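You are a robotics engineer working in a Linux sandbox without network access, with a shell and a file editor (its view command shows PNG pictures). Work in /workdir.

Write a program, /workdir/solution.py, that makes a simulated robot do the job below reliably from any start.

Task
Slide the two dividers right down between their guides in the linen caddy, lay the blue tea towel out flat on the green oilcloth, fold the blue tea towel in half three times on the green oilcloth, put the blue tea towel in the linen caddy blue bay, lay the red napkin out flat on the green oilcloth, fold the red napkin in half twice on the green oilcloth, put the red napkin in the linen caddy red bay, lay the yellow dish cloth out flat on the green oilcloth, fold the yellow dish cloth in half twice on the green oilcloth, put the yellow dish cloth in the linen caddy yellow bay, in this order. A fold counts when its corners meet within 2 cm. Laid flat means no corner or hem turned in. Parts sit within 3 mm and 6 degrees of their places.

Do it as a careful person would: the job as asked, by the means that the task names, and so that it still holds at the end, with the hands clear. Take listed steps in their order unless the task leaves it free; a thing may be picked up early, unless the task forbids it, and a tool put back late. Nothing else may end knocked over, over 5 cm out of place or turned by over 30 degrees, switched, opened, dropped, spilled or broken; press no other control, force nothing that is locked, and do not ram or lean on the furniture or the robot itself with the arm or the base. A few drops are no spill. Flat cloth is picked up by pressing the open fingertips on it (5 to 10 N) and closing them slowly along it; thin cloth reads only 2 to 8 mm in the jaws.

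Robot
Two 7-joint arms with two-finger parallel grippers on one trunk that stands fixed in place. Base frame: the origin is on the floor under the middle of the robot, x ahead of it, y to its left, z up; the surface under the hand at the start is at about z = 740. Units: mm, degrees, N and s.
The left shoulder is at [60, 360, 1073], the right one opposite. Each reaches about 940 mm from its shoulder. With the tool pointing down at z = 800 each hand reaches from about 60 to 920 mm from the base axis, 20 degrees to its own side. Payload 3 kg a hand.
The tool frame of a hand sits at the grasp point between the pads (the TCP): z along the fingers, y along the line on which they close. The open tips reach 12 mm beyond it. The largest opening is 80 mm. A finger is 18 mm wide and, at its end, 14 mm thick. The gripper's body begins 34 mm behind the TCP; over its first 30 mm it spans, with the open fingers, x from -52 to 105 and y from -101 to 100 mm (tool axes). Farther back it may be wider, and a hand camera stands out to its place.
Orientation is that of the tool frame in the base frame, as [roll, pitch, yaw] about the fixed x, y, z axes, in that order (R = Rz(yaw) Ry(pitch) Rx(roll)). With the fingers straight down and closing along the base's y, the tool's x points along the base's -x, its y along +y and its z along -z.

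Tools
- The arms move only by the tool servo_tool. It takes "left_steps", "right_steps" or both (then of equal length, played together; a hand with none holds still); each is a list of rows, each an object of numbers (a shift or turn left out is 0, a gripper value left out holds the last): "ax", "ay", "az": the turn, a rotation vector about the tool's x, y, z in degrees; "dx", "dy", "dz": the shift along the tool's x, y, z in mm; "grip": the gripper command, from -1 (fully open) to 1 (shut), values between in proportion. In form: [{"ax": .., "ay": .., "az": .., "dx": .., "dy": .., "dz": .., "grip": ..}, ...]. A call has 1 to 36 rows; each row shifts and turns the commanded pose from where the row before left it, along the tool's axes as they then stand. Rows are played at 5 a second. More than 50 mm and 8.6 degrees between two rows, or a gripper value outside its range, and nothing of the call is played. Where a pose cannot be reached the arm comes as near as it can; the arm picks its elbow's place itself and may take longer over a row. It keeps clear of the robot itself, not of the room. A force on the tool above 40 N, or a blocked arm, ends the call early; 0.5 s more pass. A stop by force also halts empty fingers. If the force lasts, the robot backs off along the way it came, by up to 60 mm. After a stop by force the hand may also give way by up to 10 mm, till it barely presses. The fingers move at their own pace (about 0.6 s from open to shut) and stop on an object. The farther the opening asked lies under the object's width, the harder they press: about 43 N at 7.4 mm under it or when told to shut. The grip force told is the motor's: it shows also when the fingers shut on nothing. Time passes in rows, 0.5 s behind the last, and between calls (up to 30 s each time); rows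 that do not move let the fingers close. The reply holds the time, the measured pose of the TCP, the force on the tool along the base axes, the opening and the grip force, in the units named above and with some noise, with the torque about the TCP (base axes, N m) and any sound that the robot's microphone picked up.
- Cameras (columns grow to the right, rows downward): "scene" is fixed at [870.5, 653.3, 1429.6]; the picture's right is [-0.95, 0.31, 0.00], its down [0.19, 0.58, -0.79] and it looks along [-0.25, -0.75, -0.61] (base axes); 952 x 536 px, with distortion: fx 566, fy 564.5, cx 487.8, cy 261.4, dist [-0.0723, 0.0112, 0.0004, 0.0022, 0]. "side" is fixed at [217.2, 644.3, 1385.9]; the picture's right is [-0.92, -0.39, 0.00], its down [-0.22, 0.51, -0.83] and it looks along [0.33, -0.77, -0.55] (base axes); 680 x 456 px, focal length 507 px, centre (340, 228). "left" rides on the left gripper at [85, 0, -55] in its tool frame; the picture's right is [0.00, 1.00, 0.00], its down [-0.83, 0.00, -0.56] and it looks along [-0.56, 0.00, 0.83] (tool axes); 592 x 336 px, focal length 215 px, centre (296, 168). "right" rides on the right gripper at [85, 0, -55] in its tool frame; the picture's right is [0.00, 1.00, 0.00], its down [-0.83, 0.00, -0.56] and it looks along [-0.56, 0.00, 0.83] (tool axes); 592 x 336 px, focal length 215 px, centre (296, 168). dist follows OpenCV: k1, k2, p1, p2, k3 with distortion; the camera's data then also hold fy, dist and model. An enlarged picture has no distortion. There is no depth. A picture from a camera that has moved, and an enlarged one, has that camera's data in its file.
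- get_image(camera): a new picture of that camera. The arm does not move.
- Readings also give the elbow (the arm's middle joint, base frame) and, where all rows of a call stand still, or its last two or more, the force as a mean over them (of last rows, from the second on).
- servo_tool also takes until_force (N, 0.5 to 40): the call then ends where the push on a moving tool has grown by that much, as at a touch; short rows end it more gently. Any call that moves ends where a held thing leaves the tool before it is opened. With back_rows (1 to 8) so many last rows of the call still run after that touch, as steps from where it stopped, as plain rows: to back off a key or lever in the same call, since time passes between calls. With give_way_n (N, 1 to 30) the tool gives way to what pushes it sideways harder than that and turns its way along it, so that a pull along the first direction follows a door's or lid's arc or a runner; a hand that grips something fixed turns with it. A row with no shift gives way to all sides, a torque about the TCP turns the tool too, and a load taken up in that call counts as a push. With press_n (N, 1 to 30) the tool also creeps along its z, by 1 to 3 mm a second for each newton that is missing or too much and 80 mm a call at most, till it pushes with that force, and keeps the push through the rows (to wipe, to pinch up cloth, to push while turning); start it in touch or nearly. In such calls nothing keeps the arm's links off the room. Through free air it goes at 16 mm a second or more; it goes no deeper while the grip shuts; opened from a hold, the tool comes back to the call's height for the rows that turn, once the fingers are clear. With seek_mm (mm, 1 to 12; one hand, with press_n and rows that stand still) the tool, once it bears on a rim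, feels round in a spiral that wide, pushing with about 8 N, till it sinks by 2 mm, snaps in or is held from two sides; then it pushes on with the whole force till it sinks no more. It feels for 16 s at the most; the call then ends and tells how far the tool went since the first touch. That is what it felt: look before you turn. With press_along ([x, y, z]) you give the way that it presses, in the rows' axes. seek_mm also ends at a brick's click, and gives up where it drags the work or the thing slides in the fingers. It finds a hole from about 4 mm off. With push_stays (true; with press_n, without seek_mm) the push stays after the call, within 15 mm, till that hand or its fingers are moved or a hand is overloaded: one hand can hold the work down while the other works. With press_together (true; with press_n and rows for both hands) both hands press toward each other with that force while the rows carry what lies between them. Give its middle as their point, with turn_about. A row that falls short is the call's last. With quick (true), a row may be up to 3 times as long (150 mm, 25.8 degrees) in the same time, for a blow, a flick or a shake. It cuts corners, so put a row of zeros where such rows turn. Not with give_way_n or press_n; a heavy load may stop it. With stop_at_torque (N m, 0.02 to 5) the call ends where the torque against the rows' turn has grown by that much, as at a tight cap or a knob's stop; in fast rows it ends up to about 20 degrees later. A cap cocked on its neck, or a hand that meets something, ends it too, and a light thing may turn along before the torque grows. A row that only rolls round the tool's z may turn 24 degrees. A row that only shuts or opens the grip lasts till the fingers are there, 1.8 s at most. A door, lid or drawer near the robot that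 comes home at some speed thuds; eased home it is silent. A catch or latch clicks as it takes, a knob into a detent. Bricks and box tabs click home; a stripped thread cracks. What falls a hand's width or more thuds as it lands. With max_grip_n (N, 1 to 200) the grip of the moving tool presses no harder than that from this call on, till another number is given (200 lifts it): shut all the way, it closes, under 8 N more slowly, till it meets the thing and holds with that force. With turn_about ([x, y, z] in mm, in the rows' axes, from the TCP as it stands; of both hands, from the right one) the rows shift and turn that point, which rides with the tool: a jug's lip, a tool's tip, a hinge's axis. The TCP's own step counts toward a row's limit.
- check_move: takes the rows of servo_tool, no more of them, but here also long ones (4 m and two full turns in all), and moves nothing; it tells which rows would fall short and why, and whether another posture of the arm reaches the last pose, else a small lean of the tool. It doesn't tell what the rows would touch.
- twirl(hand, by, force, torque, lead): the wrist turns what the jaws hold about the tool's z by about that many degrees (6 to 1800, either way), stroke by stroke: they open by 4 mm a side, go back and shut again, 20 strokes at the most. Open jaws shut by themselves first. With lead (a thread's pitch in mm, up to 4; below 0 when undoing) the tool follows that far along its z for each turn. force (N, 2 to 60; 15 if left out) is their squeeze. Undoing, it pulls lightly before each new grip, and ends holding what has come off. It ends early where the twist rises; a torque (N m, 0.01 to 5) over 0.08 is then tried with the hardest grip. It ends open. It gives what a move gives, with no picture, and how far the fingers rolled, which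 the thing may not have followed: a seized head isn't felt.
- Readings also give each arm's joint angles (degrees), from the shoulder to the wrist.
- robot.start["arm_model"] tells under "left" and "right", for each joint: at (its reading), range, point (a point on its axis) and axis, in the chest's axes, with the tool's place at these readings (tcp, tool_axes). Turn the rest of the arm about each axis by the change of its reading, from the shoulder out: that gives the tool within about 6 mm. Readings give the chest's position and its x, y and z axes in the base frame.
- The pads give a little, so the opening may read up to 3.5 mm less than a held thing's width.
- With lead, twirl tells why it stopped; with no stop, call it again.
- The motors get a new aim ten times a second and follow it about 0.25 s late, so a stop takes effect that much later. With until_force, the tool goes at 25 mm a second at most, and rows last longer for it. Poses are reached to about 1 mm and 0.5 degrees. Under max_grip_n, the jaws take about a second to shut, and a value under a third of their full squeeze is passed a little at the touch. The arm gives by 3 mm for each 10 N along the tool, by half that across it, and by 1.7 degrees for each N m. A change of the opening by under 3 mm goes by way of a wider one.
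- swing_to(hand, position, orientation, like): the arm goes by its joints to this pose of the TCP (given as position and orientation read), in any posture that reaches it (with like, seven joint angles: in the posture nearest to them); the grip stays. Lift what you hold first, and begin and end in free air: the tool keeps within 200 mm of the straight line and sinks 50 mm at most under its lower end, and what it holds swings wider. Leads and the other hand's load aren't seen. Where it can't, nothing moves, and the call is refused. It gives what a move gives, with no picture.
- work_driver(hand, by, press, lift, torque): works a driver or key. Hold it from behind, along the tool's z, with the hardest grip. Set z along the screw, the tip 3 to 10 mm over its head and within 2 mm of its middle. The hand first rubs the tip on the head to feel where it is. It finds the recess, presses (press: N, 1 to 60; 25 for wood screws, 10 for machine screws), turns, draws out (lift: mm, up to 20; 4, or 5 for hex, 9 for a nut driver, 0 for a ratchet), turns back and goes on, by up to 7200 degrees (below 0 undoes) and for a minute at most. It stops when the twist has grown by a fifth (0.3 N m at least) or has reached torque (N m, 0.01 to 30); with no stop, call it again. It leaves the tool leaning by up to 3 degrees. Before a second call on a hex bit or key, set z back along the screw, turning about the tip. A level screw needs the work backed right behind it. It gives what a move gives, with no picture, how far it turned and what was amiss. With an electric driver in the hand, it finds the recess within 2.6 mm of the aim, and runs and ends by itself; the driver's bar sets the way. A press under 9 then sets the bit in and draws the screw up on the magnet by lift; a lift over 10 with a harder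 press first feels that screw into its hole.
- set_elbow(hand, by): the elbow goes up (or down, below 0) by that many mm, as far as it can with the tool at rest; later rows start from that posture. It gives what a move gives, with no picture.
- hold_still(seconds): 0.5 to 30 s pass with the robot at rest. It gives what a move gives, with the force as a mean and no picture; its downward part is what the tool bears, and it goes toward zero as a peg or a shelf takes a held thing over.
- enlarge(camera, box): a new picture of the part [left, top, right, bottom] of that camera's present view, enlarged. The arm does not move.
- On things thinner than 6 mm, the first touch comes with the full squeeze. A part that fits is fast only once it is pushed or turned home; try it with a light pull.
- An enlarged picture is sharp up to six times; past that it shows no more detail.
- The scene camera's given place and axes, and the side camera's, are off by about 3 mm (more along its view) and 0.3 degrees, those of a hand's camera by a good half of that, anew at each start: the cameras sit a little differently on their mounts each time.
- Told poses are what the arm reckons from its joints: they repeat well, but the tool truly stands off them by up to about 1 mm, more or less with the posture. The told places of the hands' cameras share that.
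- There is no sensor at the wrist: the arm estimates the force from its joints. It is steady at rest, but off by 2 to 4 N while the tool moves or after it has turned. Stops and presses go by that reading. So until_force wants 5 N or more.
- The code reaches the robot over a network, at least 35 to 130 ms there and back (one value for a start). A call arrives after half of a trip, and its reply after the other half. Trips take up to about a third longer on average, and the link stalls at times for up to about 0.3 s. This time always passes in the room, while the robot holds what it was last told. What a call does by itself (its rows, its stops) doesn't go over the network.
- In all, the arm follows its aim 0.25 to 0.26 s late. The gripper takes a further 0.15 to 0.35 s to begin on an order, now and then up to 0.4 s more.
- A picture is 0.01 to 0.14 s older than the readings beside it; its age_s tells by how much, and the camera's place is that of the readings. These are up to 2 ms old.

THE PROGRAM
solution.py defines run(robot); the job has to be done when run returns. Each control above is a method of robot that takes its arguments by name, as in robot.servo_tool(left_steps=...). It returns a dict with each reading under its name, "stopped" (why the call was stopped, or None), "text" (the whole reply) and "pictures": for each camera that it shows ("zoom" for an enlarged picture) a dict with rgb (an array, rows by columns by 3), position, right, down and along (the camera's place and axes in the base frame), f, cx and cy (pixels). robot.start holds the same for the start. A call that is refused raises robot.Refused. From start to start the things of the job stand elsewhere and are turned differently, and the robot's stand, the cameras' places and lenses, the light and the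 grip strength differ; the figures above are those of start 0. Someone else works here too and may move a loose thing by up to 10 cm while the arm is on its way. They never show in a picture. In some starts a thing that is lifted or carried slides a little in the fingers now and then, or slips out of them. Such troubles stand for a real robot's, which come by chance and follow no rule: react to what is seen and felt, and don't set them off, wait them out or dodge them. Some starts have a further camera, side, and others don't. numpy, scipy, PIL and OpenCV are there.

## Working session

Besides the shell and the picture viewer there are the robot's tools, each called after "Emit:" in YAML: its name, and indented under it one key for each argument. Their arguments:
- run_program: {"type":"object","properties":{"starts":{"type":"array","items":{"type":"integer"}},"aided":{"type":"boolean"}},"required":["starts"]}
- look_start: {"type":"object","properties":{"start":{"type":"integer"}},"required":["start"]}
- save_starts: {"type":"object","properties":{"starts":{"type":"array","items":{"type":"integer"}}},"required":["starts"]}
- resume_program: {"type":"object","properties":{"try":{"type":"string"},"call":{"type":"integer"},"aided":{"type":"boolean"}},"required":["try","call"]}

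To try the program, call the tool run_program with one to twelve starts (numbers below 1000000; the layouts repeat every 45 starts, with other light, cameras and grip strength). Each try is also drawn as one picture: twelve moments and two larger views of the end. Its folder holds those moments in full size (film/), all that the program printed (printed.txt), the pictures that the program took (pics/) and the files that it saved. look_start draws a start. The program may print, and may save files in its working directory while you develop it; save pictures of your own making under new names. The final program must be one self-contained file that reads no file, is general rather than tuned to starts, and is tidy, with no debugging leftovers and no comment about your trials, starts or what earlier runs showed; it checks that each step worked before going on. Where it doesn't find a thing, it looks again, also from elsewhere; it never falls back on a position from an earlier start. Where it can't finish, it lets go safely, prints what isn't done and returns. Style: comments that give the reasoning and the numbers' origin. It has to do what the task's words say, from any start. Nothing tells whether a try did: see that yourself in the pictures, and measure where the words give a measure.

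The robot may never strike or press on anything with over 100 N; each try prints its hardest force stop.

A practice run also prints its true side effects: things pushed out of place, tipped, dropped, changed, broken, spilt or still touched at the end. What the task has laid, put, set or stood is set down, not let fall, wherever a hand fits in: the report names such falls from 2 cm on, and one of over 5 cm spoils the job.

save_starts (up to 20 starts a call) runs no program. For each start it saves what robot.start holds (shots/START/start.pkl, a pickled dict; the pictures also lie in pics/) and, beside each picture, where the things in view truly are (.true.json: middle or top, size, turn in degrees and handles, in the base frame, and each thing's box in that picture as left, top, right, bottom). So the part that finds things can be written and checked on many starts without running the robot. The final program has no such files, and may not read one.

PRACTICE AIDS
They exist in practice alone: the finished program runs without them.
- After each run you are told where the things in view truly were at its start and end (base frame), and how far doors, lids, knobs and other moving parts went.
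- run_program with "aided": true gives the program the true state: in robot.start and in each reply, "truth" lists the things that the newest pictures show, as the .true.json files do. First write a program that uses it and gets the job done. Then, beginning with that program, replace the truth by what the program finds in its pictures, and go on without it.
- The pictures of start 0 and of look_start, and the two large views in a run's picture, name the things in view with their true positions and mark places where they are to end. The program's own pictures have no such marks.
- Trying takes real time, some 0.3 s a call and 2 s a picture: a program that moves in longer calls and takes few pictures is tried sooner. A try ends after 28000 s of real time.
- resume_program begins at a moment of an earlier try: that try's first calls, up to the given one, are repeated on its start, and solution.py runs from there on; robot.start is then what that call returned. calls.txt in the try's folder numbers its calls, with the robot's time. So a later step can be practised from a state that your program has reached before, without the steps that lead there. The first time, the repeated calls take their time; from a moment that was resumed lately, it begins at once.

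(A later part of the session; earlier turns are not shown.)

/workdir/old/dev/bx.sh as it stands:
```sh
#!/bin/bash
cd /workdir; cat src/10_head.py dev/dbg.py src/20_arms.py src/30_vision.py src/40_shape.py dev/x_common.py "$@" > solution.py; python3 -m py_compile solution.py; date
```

View /workdir/view/a.png

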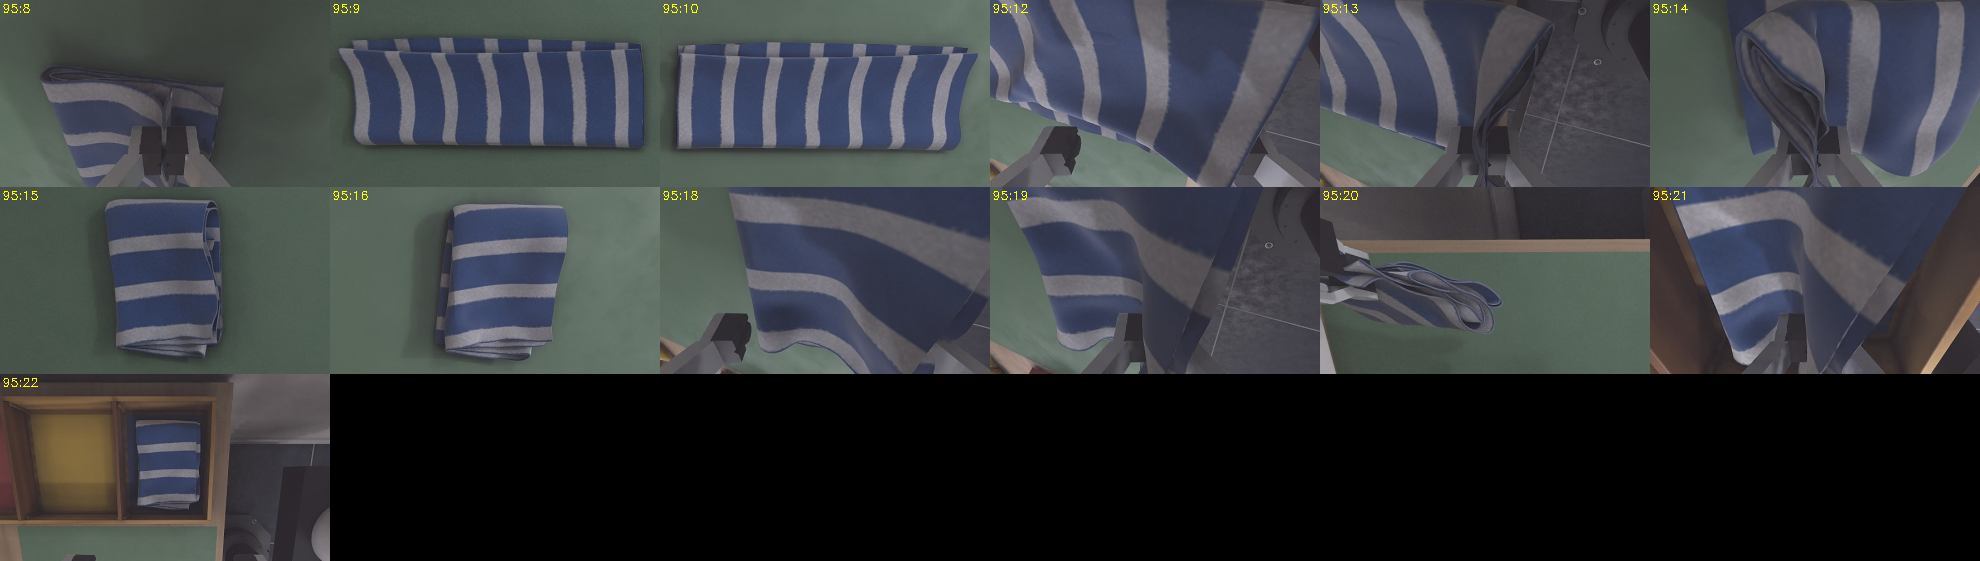

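```bash
cd /workdir; wc -l src/*.py dev/e21.py dev/dbg.py; cat dev/bx.sh; cat dev/e21.py; cat dev/dbg.py
```

```text
   117 src/10_head.py
   201 src/20_arms.py
   139 src/30_vision.py
   171 src/40_shape.py
   263 src/50_bench.py
   445 src/52_caddy.py
   244 src/55_pinch.py
   440 src/60_spread.py
   276 src/65_fold.py
    23 src/80_job.py
    16 dev/e21.py
    83 dev/dbg.py
  2418 total
#!/bin/bash
cd /workdir; cat src/10_head.py dev/dbg.py src/[2-8]*.py "$@" > solution.py; python3 -m py_compile solution.py; date
def main(robot):
    b=Bench(robot); sp=Spreader(b); D.truth=robot.start.get('truth'); b.find_oilcloth(); say('oil',b.middle,b.half,b.white)
    b.arms.move({'left':b.aside('left')}); b.find_bays(); Fitter(b).fit_both(); say('DONE dividers')
    for k,cloth in enumerate(CLOTHS+CLOTHS[:0:-1]):
        try:
            if D.t>TMAX: break
            if k>2: sp.rescue(cloth)
            put_away(b,cloth,ATT)
        except Exception as e:
            say('GIVEUP',e if isinstance(e,Trouble) else traceback.format_exc()); rec('giveup',name=cloth.colour,why=str(e),opt=D.opt); break
    b.withdraw()
TMAX=1130; D.cut=1250; ROUNDS=40; ATT=4
def run(robot):
    try: main(robot)
    except Cut: say('CUT')
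    except Exception: say(traceback.format_exc())
import os, re, time, json, pickle, traceback
np.set_printoptions(precision=1,suppress=True,linewidth=200)
class Cut(BaseException): pass
class D:
    cut=1e9
    truth=None; t0=time.time(); k=0; t=0; n=0; log=None; opt={}; last=None; frame=None
    start=int((re.findall(r'start(\d+)',os.getcwd()) or [0])[-1]); rng=np.random.default_rng([start,int((re.findall(r'runs/(\d+)',os.getcwd()) or [0])[-1])])
def say(*a):
    if D.log is None: D.log=open('log.txt','w',buffering=1)
    print(f'[{D.n} t={D.t:.0f} r={time.time()-D.t0:.0f}]',*a,file=D.log)
def rec(kind,**k):
    with open('rec.jsonl','a') as f: f.write(json.dumps(dict(kind=kind,call=D.n,t=D.t,pic=D.k,**k),default=lambda x:np.asarray(x).tolist())+'\n')
def opt(key,*values):
    D.opt[key]=values[D.rng.integers(len(values))]; return D.opt[key]
def dbg_call(arms,tool,reply):
    D.n+=1; D.t=reply.get('time_s',D.t)
    if 'truth' in reply: D.truth=reply['truth']
    if D.t>D.cut: raise Cut()
    s=reply.get('stopped')
    if tool=='servo_tool': print(D.n,round(D.t,1),*[reply[h+k] for h in HANDS for k in ('_finger_gap','_grasp_force')],(s or '')[:70],file=open('grip.txt','a'))
    if s and 'as much as' not in s: say('STOP',tool,re.sub(r'stopped in |; the comm.*|\(the readings.*','',s)[:110],*[np.round(reply.get(h+k)).astype(int).tolist() for h in HANDS for k in ('_position','_joint angles')])
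    if tool=='servo_tool':
        for k,v in reply.items():
            if 'short' in k or 'sound' in k or 'heard' in k: say('NOTE',k,str(v)[:160])
def thing(name):
    t=[t for t in D.truth or [] if t['name']==name]; return t[0] if t else None
def own(name):
    t=thing(name); return np.zeros((0,3)) if t is None else np.array(t['own_corners'])
def tell(name):
    t=thing(name)
    return '' if t is None else f"own {[[int(x) for x in c] for c in t['own_corners']]} open {t['lies_open']} top {t['top_z']}".replace(', ',',')
def snap(tag,rgb):
    D.k+=1; cv2.imwrite(f'v{D.k:03d}_{tag}.jpg',np.ascontiguousarray(rgb[:,:,::-1]),[cv2.IMWRITE_JPEG_QUALITY,90])
def dbg_sight(bench,cloth,sight,plans):
    D.last=(bench,cloth,sight,plans,thing(cloth.name)); D.frame=None; share=sight.area/cloth.length/cloth.width
    say('look',D.k+1,f'{share:.2f}',tell(cloth.name)); rec('look',name=cloth.colour,share=share,truth=thing(cloth.name),opt=D.opt); D.opt={}
def dbg_frame(frame,flaws):
    D.frame=frame; rec('frame',lengths=frame.lengths,corners=frame.corners,missing=frame.missing(frame.corners),dents=[frame.dent(k)[0] for k in range(4)],skew=frame.skew,flaws=len(flaws))
def dbg_draw(grasps,text,strokes=()):
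    bench,cloth,s,plans,truth=D.last; g=s.grid; im=plans[0].copy(); px=lambda q:tuple(int(x) for x in g.cells(q[:2])[::-1]); D.opt['act']=text; say('act',text,D.opt.get('stands',''),np.round(D.frame.missing(D.frame.corners)) if D.frame else '')
    cv2.polylines(im,[np.int32([px(q) for q in s.ring])],True,(255,255,0),1)
    if D.frame is not None: cv2.polylines(im,[np.int32([px(q) for q in D.frame.corners])],True,(255,255,255),1)
    else:
        for v in s.vertices: cv2.putText(im,f'{v.angle:.0f}',px(v.xy-inward(v)*16+vec(5,-10)),0,0.6,(255,255,255) if squareness(v)<0.5 else (0,255,0),1+(squareness(v)>0.5))
    for c in truth['own_corners'] if truth else []: cv2.circle(im,px(c),5,(0,255,255) if c[2]<747 else (255,128,0),-1)
    for h,p in grasps.items():
        p=getattr(p,'stance',p); d=left_of(toward(p.yaw)); cv2.line(im,px(p.xy-d*20),px(p.xy+d*20),(255,0,255) if h=='left' else (255,0,0),4)
    for f in strokes: cv2.arrowedLine(im,px(f[-2]),px(f[-1]),(0,255,0),2)
    cv2.putText(im,f'{s.area/cloth.length/cloth.width:.2f} {text}',(150,26),0,0.9,(255,255,255),2); snap('look',im)
    pickle.dump(dict(plans=[cv2.imencode('.jpg',p,[1,95])[1] for p in plans],ring=s.ring,origin=g.origin,truth=truth,O=bench.middle,name=cloth.name),open(f'look{D.k:03d}.pkl','wb'))
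def closeup(b,sight,tag):
    lo,hi=sight.ring.min(0)-15,sight.ring.max(0)+15
    for h in HANDS: snap(tag,b.zoom(h,[[x,y,745] for x in (lo[0],hi[0]) for y in (lo[1],hi[1])]).rgb)
def tipshot(b,hands):
    for h in hands: snap('t',b.arms.call('enlarge',camera=h,box=[146,120,446,290])['pictures']['zoom']['rgb'])
def errs(c): return [round(x) for x in sorted(dist(c[i,:2],c[j,:2]) for i,j in itertools.combinations(range(4),2))] if len(c) else []
def sideshot(b,hand,hanging):
    p=b.arms.stance(hand).spot; snap('s',b.zoom(OTHER[hand],[p+(x,y,z) for x in (-70,70) for y in (-70,70) for z in (0,-hanging-30)]).rgb)
def dbg_fold(b,cloth,sight,F,layers,o,before,a0):
    G=Frame(sight.ring); D.frame=G; closeup(b,sight,'f'); c=own(cloth.name)
    rec('fold',name=cloth.colour,layers=layers,opt=o,before=before,after=c,errs=errs(c),l0=F.lengths,l1=G.lengths,c0=F.corners,c1=G.corners,ratio=sight.area/a0,missing=G.missing(G.corners),top=thing(cloth.name)['top_z'])
    say('fold',layers,errs(c),round(sight.area/a0,2))
def dbg_stow(b,cloth,bay,before,astray):
    o=dict(D.opt); c=own(cloth.name)
    rec('stow',name=cloth.colour,opt=o,before=before,after=c,errs0=errs(before),errs=errs(c),bay=bay,truth=thing(cloth.name),astray=astray); say('stow',errs(before),errs(c),astray)
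def dbg_turned(b,F):
    p=F.along(RIGHT,[0.5])[0]; snap('u',b.zoom('left',[[p[0]+x,p[1]+y,755] for x in (-100,100) for y in (-30,150)]).rgb); D.opt['preswept']=own(D.last[1].name); D.opt['pretop']=thing(D.last[1].name)['top_z']
def prof(b,h='right'): snap('t',b.arms.call('enlarge',camera=h,box=[116,90,476,295])['pictures']['zoom']['rgb'])
def dividers(): return [t for t in D.truth or [] if t['name']=='divider']
def dbg_stray(pictures,evidence,pose,score,area):
    ims=[]
    for p,e in zip(pictures,evidence):
        im=p.rgb.copy(); m=p.silhouette(block(pose[:3],(93,23,3),*pose[3:])); im[m&~(cv2.erode(m.astype(np.uint8),disc(1))>0)]=(0,255,0); ims.append(np.vstack([im,np.dstack([np.uint8(127+127*e)]*3)]))
    snap('y',np.hstack(ims)); t=min(dividers(),key=lambda t:dist(t['centre'],pose[:3]),default=None)
    say('stray',D.k,pose,f'{score:.0f}/{area:.0f}={score/max(area,1):.2f}',t and (np.round(t['centre']),t.get('size'),t.get('turn_deg',t.get('turn'))))
    pickle.dump(dict(p=[(p.__dict__) for p in pictures],e=evidence),open(f'stray{D.k:03d}.pkl','wb'))
D.drops=0
def dbg_drop(f,legs,view):
    if D.drops<=0 or getattr(D,'dropped',None)==len(f.filled): return
    if not legs or D.rng.random()<0.55:
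        D.drops-=1; D.dropped=len(f.filled); tr=f.arms.route(legs+[({'right':view},200)])['right']; k=D.rng.integers(3 if legs else 0,len(tr)); say('DROP at',tr[k].spot)
        f.arms.play({'right':tr[:k+2]},[0]*k+[22]*len(tr[k:k+2])); raise Trouble('dropped on purpose')
D.shots=0
```

```bash
cd /workdir; cat src/65_fold.py
```

```text
# ---------------------------------------------------------------------------------------------
# Folding, and putting away
# ---------------------------------------------------------------------------------------------

class Folder(Pincher):
    """The first fold is made by pinching its crease and lifting till the halves hang side by side:
    so they come out even by themselves. Such a pinch loses the lower layers of a folded cloth, so
    for the later folds one end is slid over the table's edge, clamped flat and turned like a page."""

    # ----- the first fold

    def crease(self, frame, sides, jaws):
        """The best way to pinch the line from the middle of one of these sides to the opposite one.
        Upright fingers slip least, so they lean only as far as the wrists need room."""
        found = []
        for side, splay in itertools.product(sides, (-12, -7, 0, 4, 7, 10, 14)):
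            ends = [frame.along(k, [0.5])[0] - frame.normals[k] * 17 for k in (side, (side + 2) % 4)]
            for left, right in (ends, ends[::-1]):
                span = Span((left + right) / 2, wrap(heading(left - right), 90), dist(left, right), splay)
                stances = each(facing(span, TOUCH), lambda stance: skimming(stance, jaws, LAYER))
                room = room_between(stances)
                if room > 5 and all(self.bench.fits(hand, stance) for hand, stance in stances.items()):
                    found.append((min(room, 12) - 0.7 * abs(splay) - 0.05 * abs(span.line - 90), span, stances))
        if not found:
            raise Trouble("the crease is out of reach")
        return max(found, key=lambda way: way[0])[1:]

    def take_up(self, stances, jaws):
        grasps = each(stances, lambda stance: Grasp(stance, jaws, 0, 0))
        dbg_draw(grasps, 'M')                                                               #DBG
        self.swoop(stances, jaws)
        self.close(grasps, jaws, 10)
        D.opt['gaps'] = [self.arms.gap(h) for h in stances]; D.opt['shut'] = own(D.last[1].name)   #DBG
        if not all(map(self.holding, stances)):
            self.undo(grasps, jaws)
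            return False
        return True

    def draw_on(self, span, hanging, end):
        """Lifts what the hands hold, lowers its hems behind the table's edge and trails it on
        till its middle lies at `end`."""
        top = TOUCH + hanging + 22
        self.arms.glide(facing(span, top), 0.8 + hanging / 200)
        D.opt.update(up=own(D.last[1].name), upgap=[self.arms.gap(h) for h in HANDS])       #DBG
        square = span._replace(line=90.0)
        legs = self.over_edge(lambda x, z, back: facing(square._replace(centre=vec(x, end[1])), z, back), top, TOUCH + 34, hanging, 18)
        brink, back = vec(self.bench.table_edge - 28, end[1]), -legs.pop(0)[0]["right"].lean[0]
        self.arms.trace(lambda share: facing(span._replace(centre=span.centre + (brink - span.centre) * share,
                                                           line=span.line + (90 - span.line) * share), top, back * share),
                        1.5 + abs(90 - span.line) / 60)
        legs.append((facing(square._replace(centre=end + (hanging / 2, 0)), TOUCH + 18, 18), 130))
        self.arms.follow(self.arms.route(legs))
        D.opt['laid'] = own(D.last[1].name)                                                 #DBG
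        if not all(map(self.holding, HANDS)):
            raise Trouble("the cloth slipped out")

    def halve(self, cloth, frame):
        """Halves the cloth's length, and leaves it with its hems on the near side."""
        jaws = 46
        sides = [k for k in (FAR, LEFT) if frame.lengths[k] > 0.85 * cloth.length]
        span, stances = self.crease(frame, sides, jaws)
        if not self.take_up(stances, jaws):
            return False
        hanging, middle = cloth.length / 2 - (jaws / 2 - 5), self.bench.middle - (10, 0)
        self.draw_on(span, hanging, middle)
        if cloth.folds == 3:
            self.carry_over(HANDS, vec(middle[0] - hanging / 2 + opt('back', *BACK), 0), 2)
        else:
            self.arms.grip(HANDS, [60])
            self.arms.move(each(self.arms.stances(), lambda stance: stance.moved(UP * 60)), speed=150)
        return True

    # ----- the later folds

    @staticmethod
    def tipped(hand, tips, pitch, splay=0.0):
        """A hand with the middle between its finger tips here, its jaws along x and its camera outward."""
        return Stance(tips, -90 * SIDE[hand], (pitch, splay)).drawn_back(12)

    def at_brink(self, hand, y, x, z, gap=80.0):
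        """A hand whose lower finger tip is x and z from the table's edge. At a steeper pitch than
        21 degrees, its body would meet the plate on which the arms stand."""
        rise = toward(21) * gap / 2
        return self.tipped(hand, vec(self.bench.table_edge + x + rise[0], y, TABLE + z + rise[1]), 21)

    def slide(self, frame, side, shares, layers, overhang):
        """Presses both finger tips on the stack, and turns and slides it till one side stands out
        over the table's edge. All layers follow. Returns the y of each hand's hold, which is its
        share along that side, and the way from there to the opposite side."""
        normal, holds = frame.normals[side], frame.along(side, list(shares.values()))
        holds -= np.outer(np.minimum(frame.missing(holds), 8), normal)
        reach = (frame.along((side + 2) % 4, 1 - np.array(list(shares.values()))) - holds).mean(0)
        # The longer sides tell the stack's direction best.
        turn = wrap(-heading(reach * np.linalg.norm(reach) - normal * frame.lengths[side] ** 2), 30)
        offsets = dict(zip(shares, (turned(hold - frame.centre, turn) for hold in holds)))
        # Close to its own shoulder, the right arm cannot fold up far enough.
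        lane = self.bench.middle[1]
        while span_of("right", self.at_brink("right", lane + offsets["right"][1], -25, -13).drawn_back(25)) < FOLDED - 10:
            lane += 5
        goal = vec(self.bench.table_edge - overhang - np.mean([offset[0] for offset in offsets.values()]), lane)
        jaws = min(80.0, frame.lengths.min() - 42)
        yaw = wrap(heading(normal), heading(outward("right", frame.centre)) + 35 - turn / 2, 90)

        def touching(xy, angle):
            return skimming(eased_reach("right", Stance(at(xy, TOUCH), yaw + angle)), jaws, 0.75 * layers * LAYER)

        start = touching(frame.centre, 0)
        dbg_draw({'right': start}, 'slide')                                                 #DBG
        self.arms.follow(self.arms.route([({"right": start.moved(UP * 90), "left": self.bench.aside("left")}, 550),
                                          ({"right": start.moved(UP * 30)}, 300), ({"right": start}, 80)]), jaws)
        self.bear_down({"right": start}, jaws, 7)
        depth = UP * (self.arms.stance("right").spot[2] - start.spot[2] - GIVE * 7)
        # It turns where its corners sweep clear of the table's edge, the stand and the other cloths.
        pivot = self.bench.middle - (30, 5) if abs(turn) > 30 else frame.centre
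        steps = np.linspace(0, 1, 2 + int(max(abs(turn) / 13, dist(pivot, frame.centre) / 25)))[1:]
        track = [touching(frame.centre + (pivot - frame.centre) * step, turn * step) for step in eased(steps)]
        track += [touching(pivot + (goal - pivot) * step, turn) for step in eased(np.linspace(0, 1, 4 + int(dist(goal, pivot) / 30))[1:])]
        self.arms.follow({"right": [stance.moved(depth) for stance in track + track[-1:]]}, jaws)
        D.opt.update(slid=own(D.last[1].name), edge=self.bench.table_edge, hold=[goal + o for o in offsets.values()], reach=reach, over=overhang)   #DBG
        return each(offsets, lambda offset: lane + offset[1]), turned(reach, turn)

    def clamp(self, holds, layers, overhang):
        """The lower finger goes down beside the table's edge and lifts the overhanging hems on its
        pad; then the upper one comes down on them. Nothing buckles, so no layer shifts."""
        def lower_tips(x, z, gap=80.0):
            return {hand: self.at_brink(hand, y, x, z, gap) for hand, y in holds.items()}

        high = 6 + layers
        entry = lower_tips(-overhang - 6, -13)
        self.arms.follow(self.arms.route([
            ({"right": self.arms.stance("right").moved(UP * 45)}, 200),
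            ({hand: eased_reach(hand, stance.drawn_back(60), 10) for hand, stance in entry.items()}, 400),
            (each(entry, lambda stance: stance.drawn_back(25)), 120), (entry, 100),
            (lower_tips(9 - overhang, -13), 40), (lower_tips(-5, 1), 40), (lower_tips(0, high), 40)]), 80)
        for h in holds: prof(self.bench, h)                                                 #DBG
        gaps = [66, 54, 42, 30, 20, 10, 0, 0, 0]
        self.arms.follow({hand: [lower_tips(0, high, gap + 8)[hand] for gap in gaps] for hand in holds}, gaps)
        D.opt['gaps'] = [self.arms.gap(h) for h in holds]; D.opt['shut'] = own(D.last[1].name); [prof(self.bench, h) for h in holds]   #DBG
        if all(self.arms.gap(hand) > LEAST[layers] for hand in holds):
            return True
        self.arms.grip(holds, [60])
        self.arms.move(each(self.arms.stances(holds), lambda stance: stance.moved(vec(-15, 0, 45))), speed=150)
        return False

    def carry_over(self, hands, landing, layers):
        """Carries the held end over to the other one, on a way flatter than a circle so that the lower
        half stays down. `landing` is the x at which the finger tips let go, and their shift in y."""
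        held = self.arms.stances(hands)
        tips = each(held, lambda stance: stance.carry([0, 0, 12]))
        shift = at(landing, TABLE + 14 + 2 * layers * LAYER) - tips["right"] * (1, 0, 1)
        way = np.sign(shift[0])

        def turning(share):
            arc = shift * (1 - math.cos(math.pi * share)) / 2 + UP * 0.35 * np.linalg.norm(shift) * math.sin(math.pi * share)
            pitch = np.interp(share, (0, 0.6, 1), (held["right"].lean[0], 15 * way, -12 * way))
            return {hand: eased_reach(hand, self.tipped(hand, tips[hand] + arc, pitch, held[hand].lean[1])) for hand in hands}

        self.arms.trace(turning, 2.6)
        D.opt['laid2' if way < 0 else 'laid'] = own(D.last[1].name); prof(self.bench)       #DBG
        if not all(map(self.holding, hands)):
            raise Trouble("the cloth slipped out")
        # The leading finger gives way, and the other sweeps the end down.
        sweep = ((6, 1), (14, 3), (22, 4), (26, 4), (40, 2), (54, 2), (58, 30), (58, 60))
        self.arms.follow({hand: [eased_reach(hand, self.arms.stance(hand).moved(vec(way * x, 0, z))) for x, z in sweep] for hand in hands},
                         [14, 30, 44, 50, 50, 50, 50, 50])
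        D.opt['turned'] = own(D.last[1].name)                                               #DBG

    def turn_page(self, frame, side, layers, overhang):
        """Corners farther than 110 mm from the hold flop over, and loose ones much sooner; so the
        hand holds close to those."""
        holds, reach = self.slide(frame, side, {"right": opt('inset', *INSET) / frame.lengths[side]}, layers, overhang)
        if not self.clamp(holds, layers, overhang):
            return False
        self.carry_over(holds, reach + (self.bench.table_edge - overhang - opt('short', *SHORT[layers]), opt('aside', *ASIDE)), layers)
        return True

    def bring_in(self, cloth):
        """Slides a stack that stands out over the table's edge back to where all of it is seen."""
        sight = self.bench.look(cloth)
        if sight and sight.ring[:, 0].min() < self.bench.table_edge + 7:
            start = skimming(eased_reach("left", Stance(at(sight.grid.xy[sight.mask].mean(0), TOUCH), -90)), 50, LAYER)
            self.arms.move({"left": start.moved(UP * 90), "right": self.bench.aside("right")}, {"left": start.moved(UP * 35)}, gap=50)
            self.arms.feel("left", start, 6)
            self.arms.glide({"left": self.arms.stance("left").moved(vec(70, 0, -1.5))}, 1.0)
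            sight = self.bench.look(cloth)
        if sight is None:
            raise Trouble(f"the {cloth.name} was lost from sight")
        return sight

    def fold(self, cloth, sight, first=0):
        """Makes all folds, and returns the sight of the bundle. The last fold is across the others,
        so that all layers end in single hems on the bundle's far side, with the corners on the right."""
        layers = 2 ** (cloth.folds - 1)
        for count, side in enumerate((None, RIGHT)):
            if count < first: continue                                                      #DBG
            area = sight.area                                                               #DBG
            size = vec(cloth.length / layers, cloth.width / 2) if count else vec(cloth.width, cloth.length / layers)
            for miss in range(3):
                frame = Frame(sight.ring)
                D.frame = frame; before = own(cloth.name)                                   #DBG
                done = self.turn_page(frame, side, layers, opt('over', *OVERHANG) + 2 * miss) if count else self.halve(cloth, frame)
                o = dict(D.opt)                                                             #DBG
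                sight, side = self.bring_in(cloth), NEAR
                dbg_fold(self.bench, cloth, sight, frame, layers if count else 1, o, before, area)   #DBG
                if done:
                    break
            frame = Frame(sight.ring)
            excess = frame.lengths - np.tile(size, 2)
            say('excess', excess, frame.missing(frame.corners))                             #DBG
            if not 0.8 < sight.area / size.prod() < 1.28 or (excess > ((14, 9, 14, 9) if count == 0 and layers == 2 else 28)).any():
                dbg_draw({}, 'bad')                                                         #DBG
                raise Trouble(f"a fold of the {cloth.name} came out uneven")
        return sight

    # ----- putting away

    def lay_in(self, cloth, length, aside):
        """Sets the hanging bundle's crease down at the far end of its bay, and lays the rest back from
        there. The hand holds it so far `aside` from its middle."""
        bay, way, room = self.bench.bays[cloth.colour]
        first = min(room / 2 - 4, length / 2 + 20)
        last, low = first - length + opt('last', *LAST), FLOOR + 24 + 2 ** cloth.folds
        high, top = self.bench.HIGH_EDGE + length + 10, FLOOR + length - 12

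        def placed(along, z):
            return eased_reach("right", Stance(at(bay + way * along + left_of(way) * aside, z + 12), 90))

        self.arms.glide({"right": eased_reach("right", Stance(at(self.arms.stance("right").xy + (95, 0), high + 12), 90))}, 1.6)
        sideshot(self.bench, 'right', length); D.opt['up'] = own(cloth.name); D.opt['upgap'] = self.arms.gap('right')   #DBG
        # The bundle ends 68 mm over the table, so that the left camera sees it some 80 mm farther
        # right than it is. Layers that the clamp has missed hang lower and show farther left.
        hem = self.arms.stance("right").spot[1] + INSET_STOW[cloth.colour]
        sight = self.bench.see(cloth, ["left"])
        D.opt['reachdown'] = sight and sight.ring[:, 1].max() - hem                         #DBG
        if sight and sight.ring[:, 1].max() > hem - 40:
            raise Trouble("the bundle fell open")
        self.over_caddy = True
        self.arms.glide({"right": placed(first - 15, high + 10)}, 2.0)
        self.arms.raise_elbow("right")
        # The hanging bundle is 35 to 45 mm thick; it goes to the bay's end only below the rim.
        for along, z in ((first - 15, top + 32), (first, top + 8)):
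            self.arms.glide({"right": placed(along, z)}, 0.6)

        def laying(share):
            cos, sin = toward(90 * share)
            return {"right": placed(first + (last - first) * sin, low + (top - low) * cos * (1 - 0.6 * sin * cos))}

        self.arms.trace(laying, 1.8)
        D.opt['laid'] = own(cloth.name); prof(self.bench)                                   #DBG
        if not self.holding("right"):
            raise Trouble("the cloth slipped out")
        # The finger on the upper layers must not push them back as it opens.
        more = opt('sweep', *SWEEP)
        sweep = ((4, 0), (9, 0), (13, 0), (13 + more / 2, 0), (13 + more, 4), (13 + more, 20), (13 + 2 * more, 45), (13 + 2 * more, 80))
        self.arms.follow({"right": [placed(last - x, low + z) for x, z in sweep]}, [14, 24, 30, 30, 30, 30, 30, 30])

    def stow(self, cloth, sight):
        """Takes the bundle by its hems, close to the corners so as to keep those together, and lays it in its bay."""
        layers, side, inset = 2 ** cloth.folds, LEFT, INSET_STOW[cloth.colour]
        for miss in range(3):
            frame, overhang = Frame(sight.ring), opt('over', *OVER_STOW) + 2 * miss
            D.frame = frame; before = own(cloth.name); D.opt['inset'] = inset               #DBG
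            holds, reach = self.slide(frame, side, {"right": inset / frame.lengths[side]}, layers, overhang)
            if self.clamp(holds, layers, overhang):
                self.lay_in(cloth, reach[0], frame.lengths[side] / 2 - inset)
                astray = self.bench.astray_in_caddy(cloth)[1].sum()
                dbg_stow(self.bench, cloth, self.bench.bays[cloth.colour].centre, before, astray)   #DBG
                if astray > 1500:
                    raise Trouble(f"the {cloth.name} hangs out of its bay")
                return
            rec('miss', name=cloth.colour, opt=D.opt, before=before)                        #DBG
            sight, side = self.bring_in(cloth), NEAR
        raise Trouble(f"the {cloth.name} could not be taken by all its layers")

OVERHANG = (20,); OVER_STOW=(21,); BACK=(24,); ASIDE=(6,); LAST=(38,); SWEEP=(8,); LEAST={2:1.9,4:2.8,8:4.6}; SHORT = {2: (44,), 4: (40,)}; INSET=(42,); INSET_STOW={'blue':52,'red':48,'yellow':46}
```

```bash
cd /workdir; cat src/80_job.py
```

```text
# ---------------------------------------------------------------------------------------------
# The job
# ---------------------------------------------------------------------------------------------

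def put_away(bench, cloth, attempts=8):
    """Lays one cloth flat, folds it and stows it; whatever spoils a fold starts it over."""
    spreader, folder = Spreader(bench), Folder(bench)
    for _ in range(attempts):
        sight = spreader.lay_flat(cloth, ROUNDS)
        rec('flat', name=cloth.colour)                                                      #DBG
        folder.over_caddy = False
        try:
            folder.fold(cloth, sight)
            bench.find_bays([cloth.colour])
            return folder.stow(cloth, folder.bring_in(cloth))
        except Trouble as trouble:
            say('REDO', trouble); rec('redo', name=cloth.colour, why=str(trouble), opt=D.opt)   #DBG
            folder.let_go(cloth)
            if folder.over_caddy:
                spreader.rescue(cloth)
    raise Trouble(f"the {cloth.name} could not be folded neatly")
```

```bash
cd /workdir; sed -i 's/^OVERHANG = .*/OVERHANG = (18,20); OVER_STOW=(19,21); BACK=(24,); ASIDE=(3,6); LAST=(38,); SWEEP=(4,8); LEAST={2:1.9,4:2.8,8:4.6}; SHORT = {2: (44,), 4: (40,)}; INSET=(42,); INSET_STOW={"blue":52,"red":48,"yellow":46}/' src/65_fold.py; sed -i 's/TMAX=1130; D.cut=1250/TMAX=1150; D.cut=1350/' dev/e21.py; dev/bx.sh dev/e21.py; python3 dev/undef.py; tail -3 solution.py
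```

```text
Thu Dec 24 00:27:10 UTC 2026
unused local p in sideshot
unused local p in dbg_turned
unused local size in __init__
unused local contour in missing
unused local beside in find_bays
unused local size in find_bays
unused local way in slots
unused local apart in withdraw
unused local across in plate_scores
unused local beyond in spare
unused local way in facing
unused local now in bear_down
unused local stopped in bear_down
unused local aim in bear_down
unused local now in work_jaws
unused local shifts in work_jaws
unused local now in trail
unused local line in wheeled
unused local middle in wheeled
unused local inside in drape
unused local twist in hanging_yaws
unused local least in hanging_yaws
unused local aloft in workable
unused local share in workable
unused local stations in drag
unused local stances in touching
unused local way in brush
unused local ways in mend
unused local held in mend
unused local middle in fetch
unused local depth in slide
unused local sweep in carry_over
unused local arc in turning
unused local pitch in turning
unused methods []
unused globals ['dbg_turned', 'run']
unknown attrs []
    try: main(robot)
    except Cut: say('CUT')
    except Exception: say(traceback.format_exc())
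```

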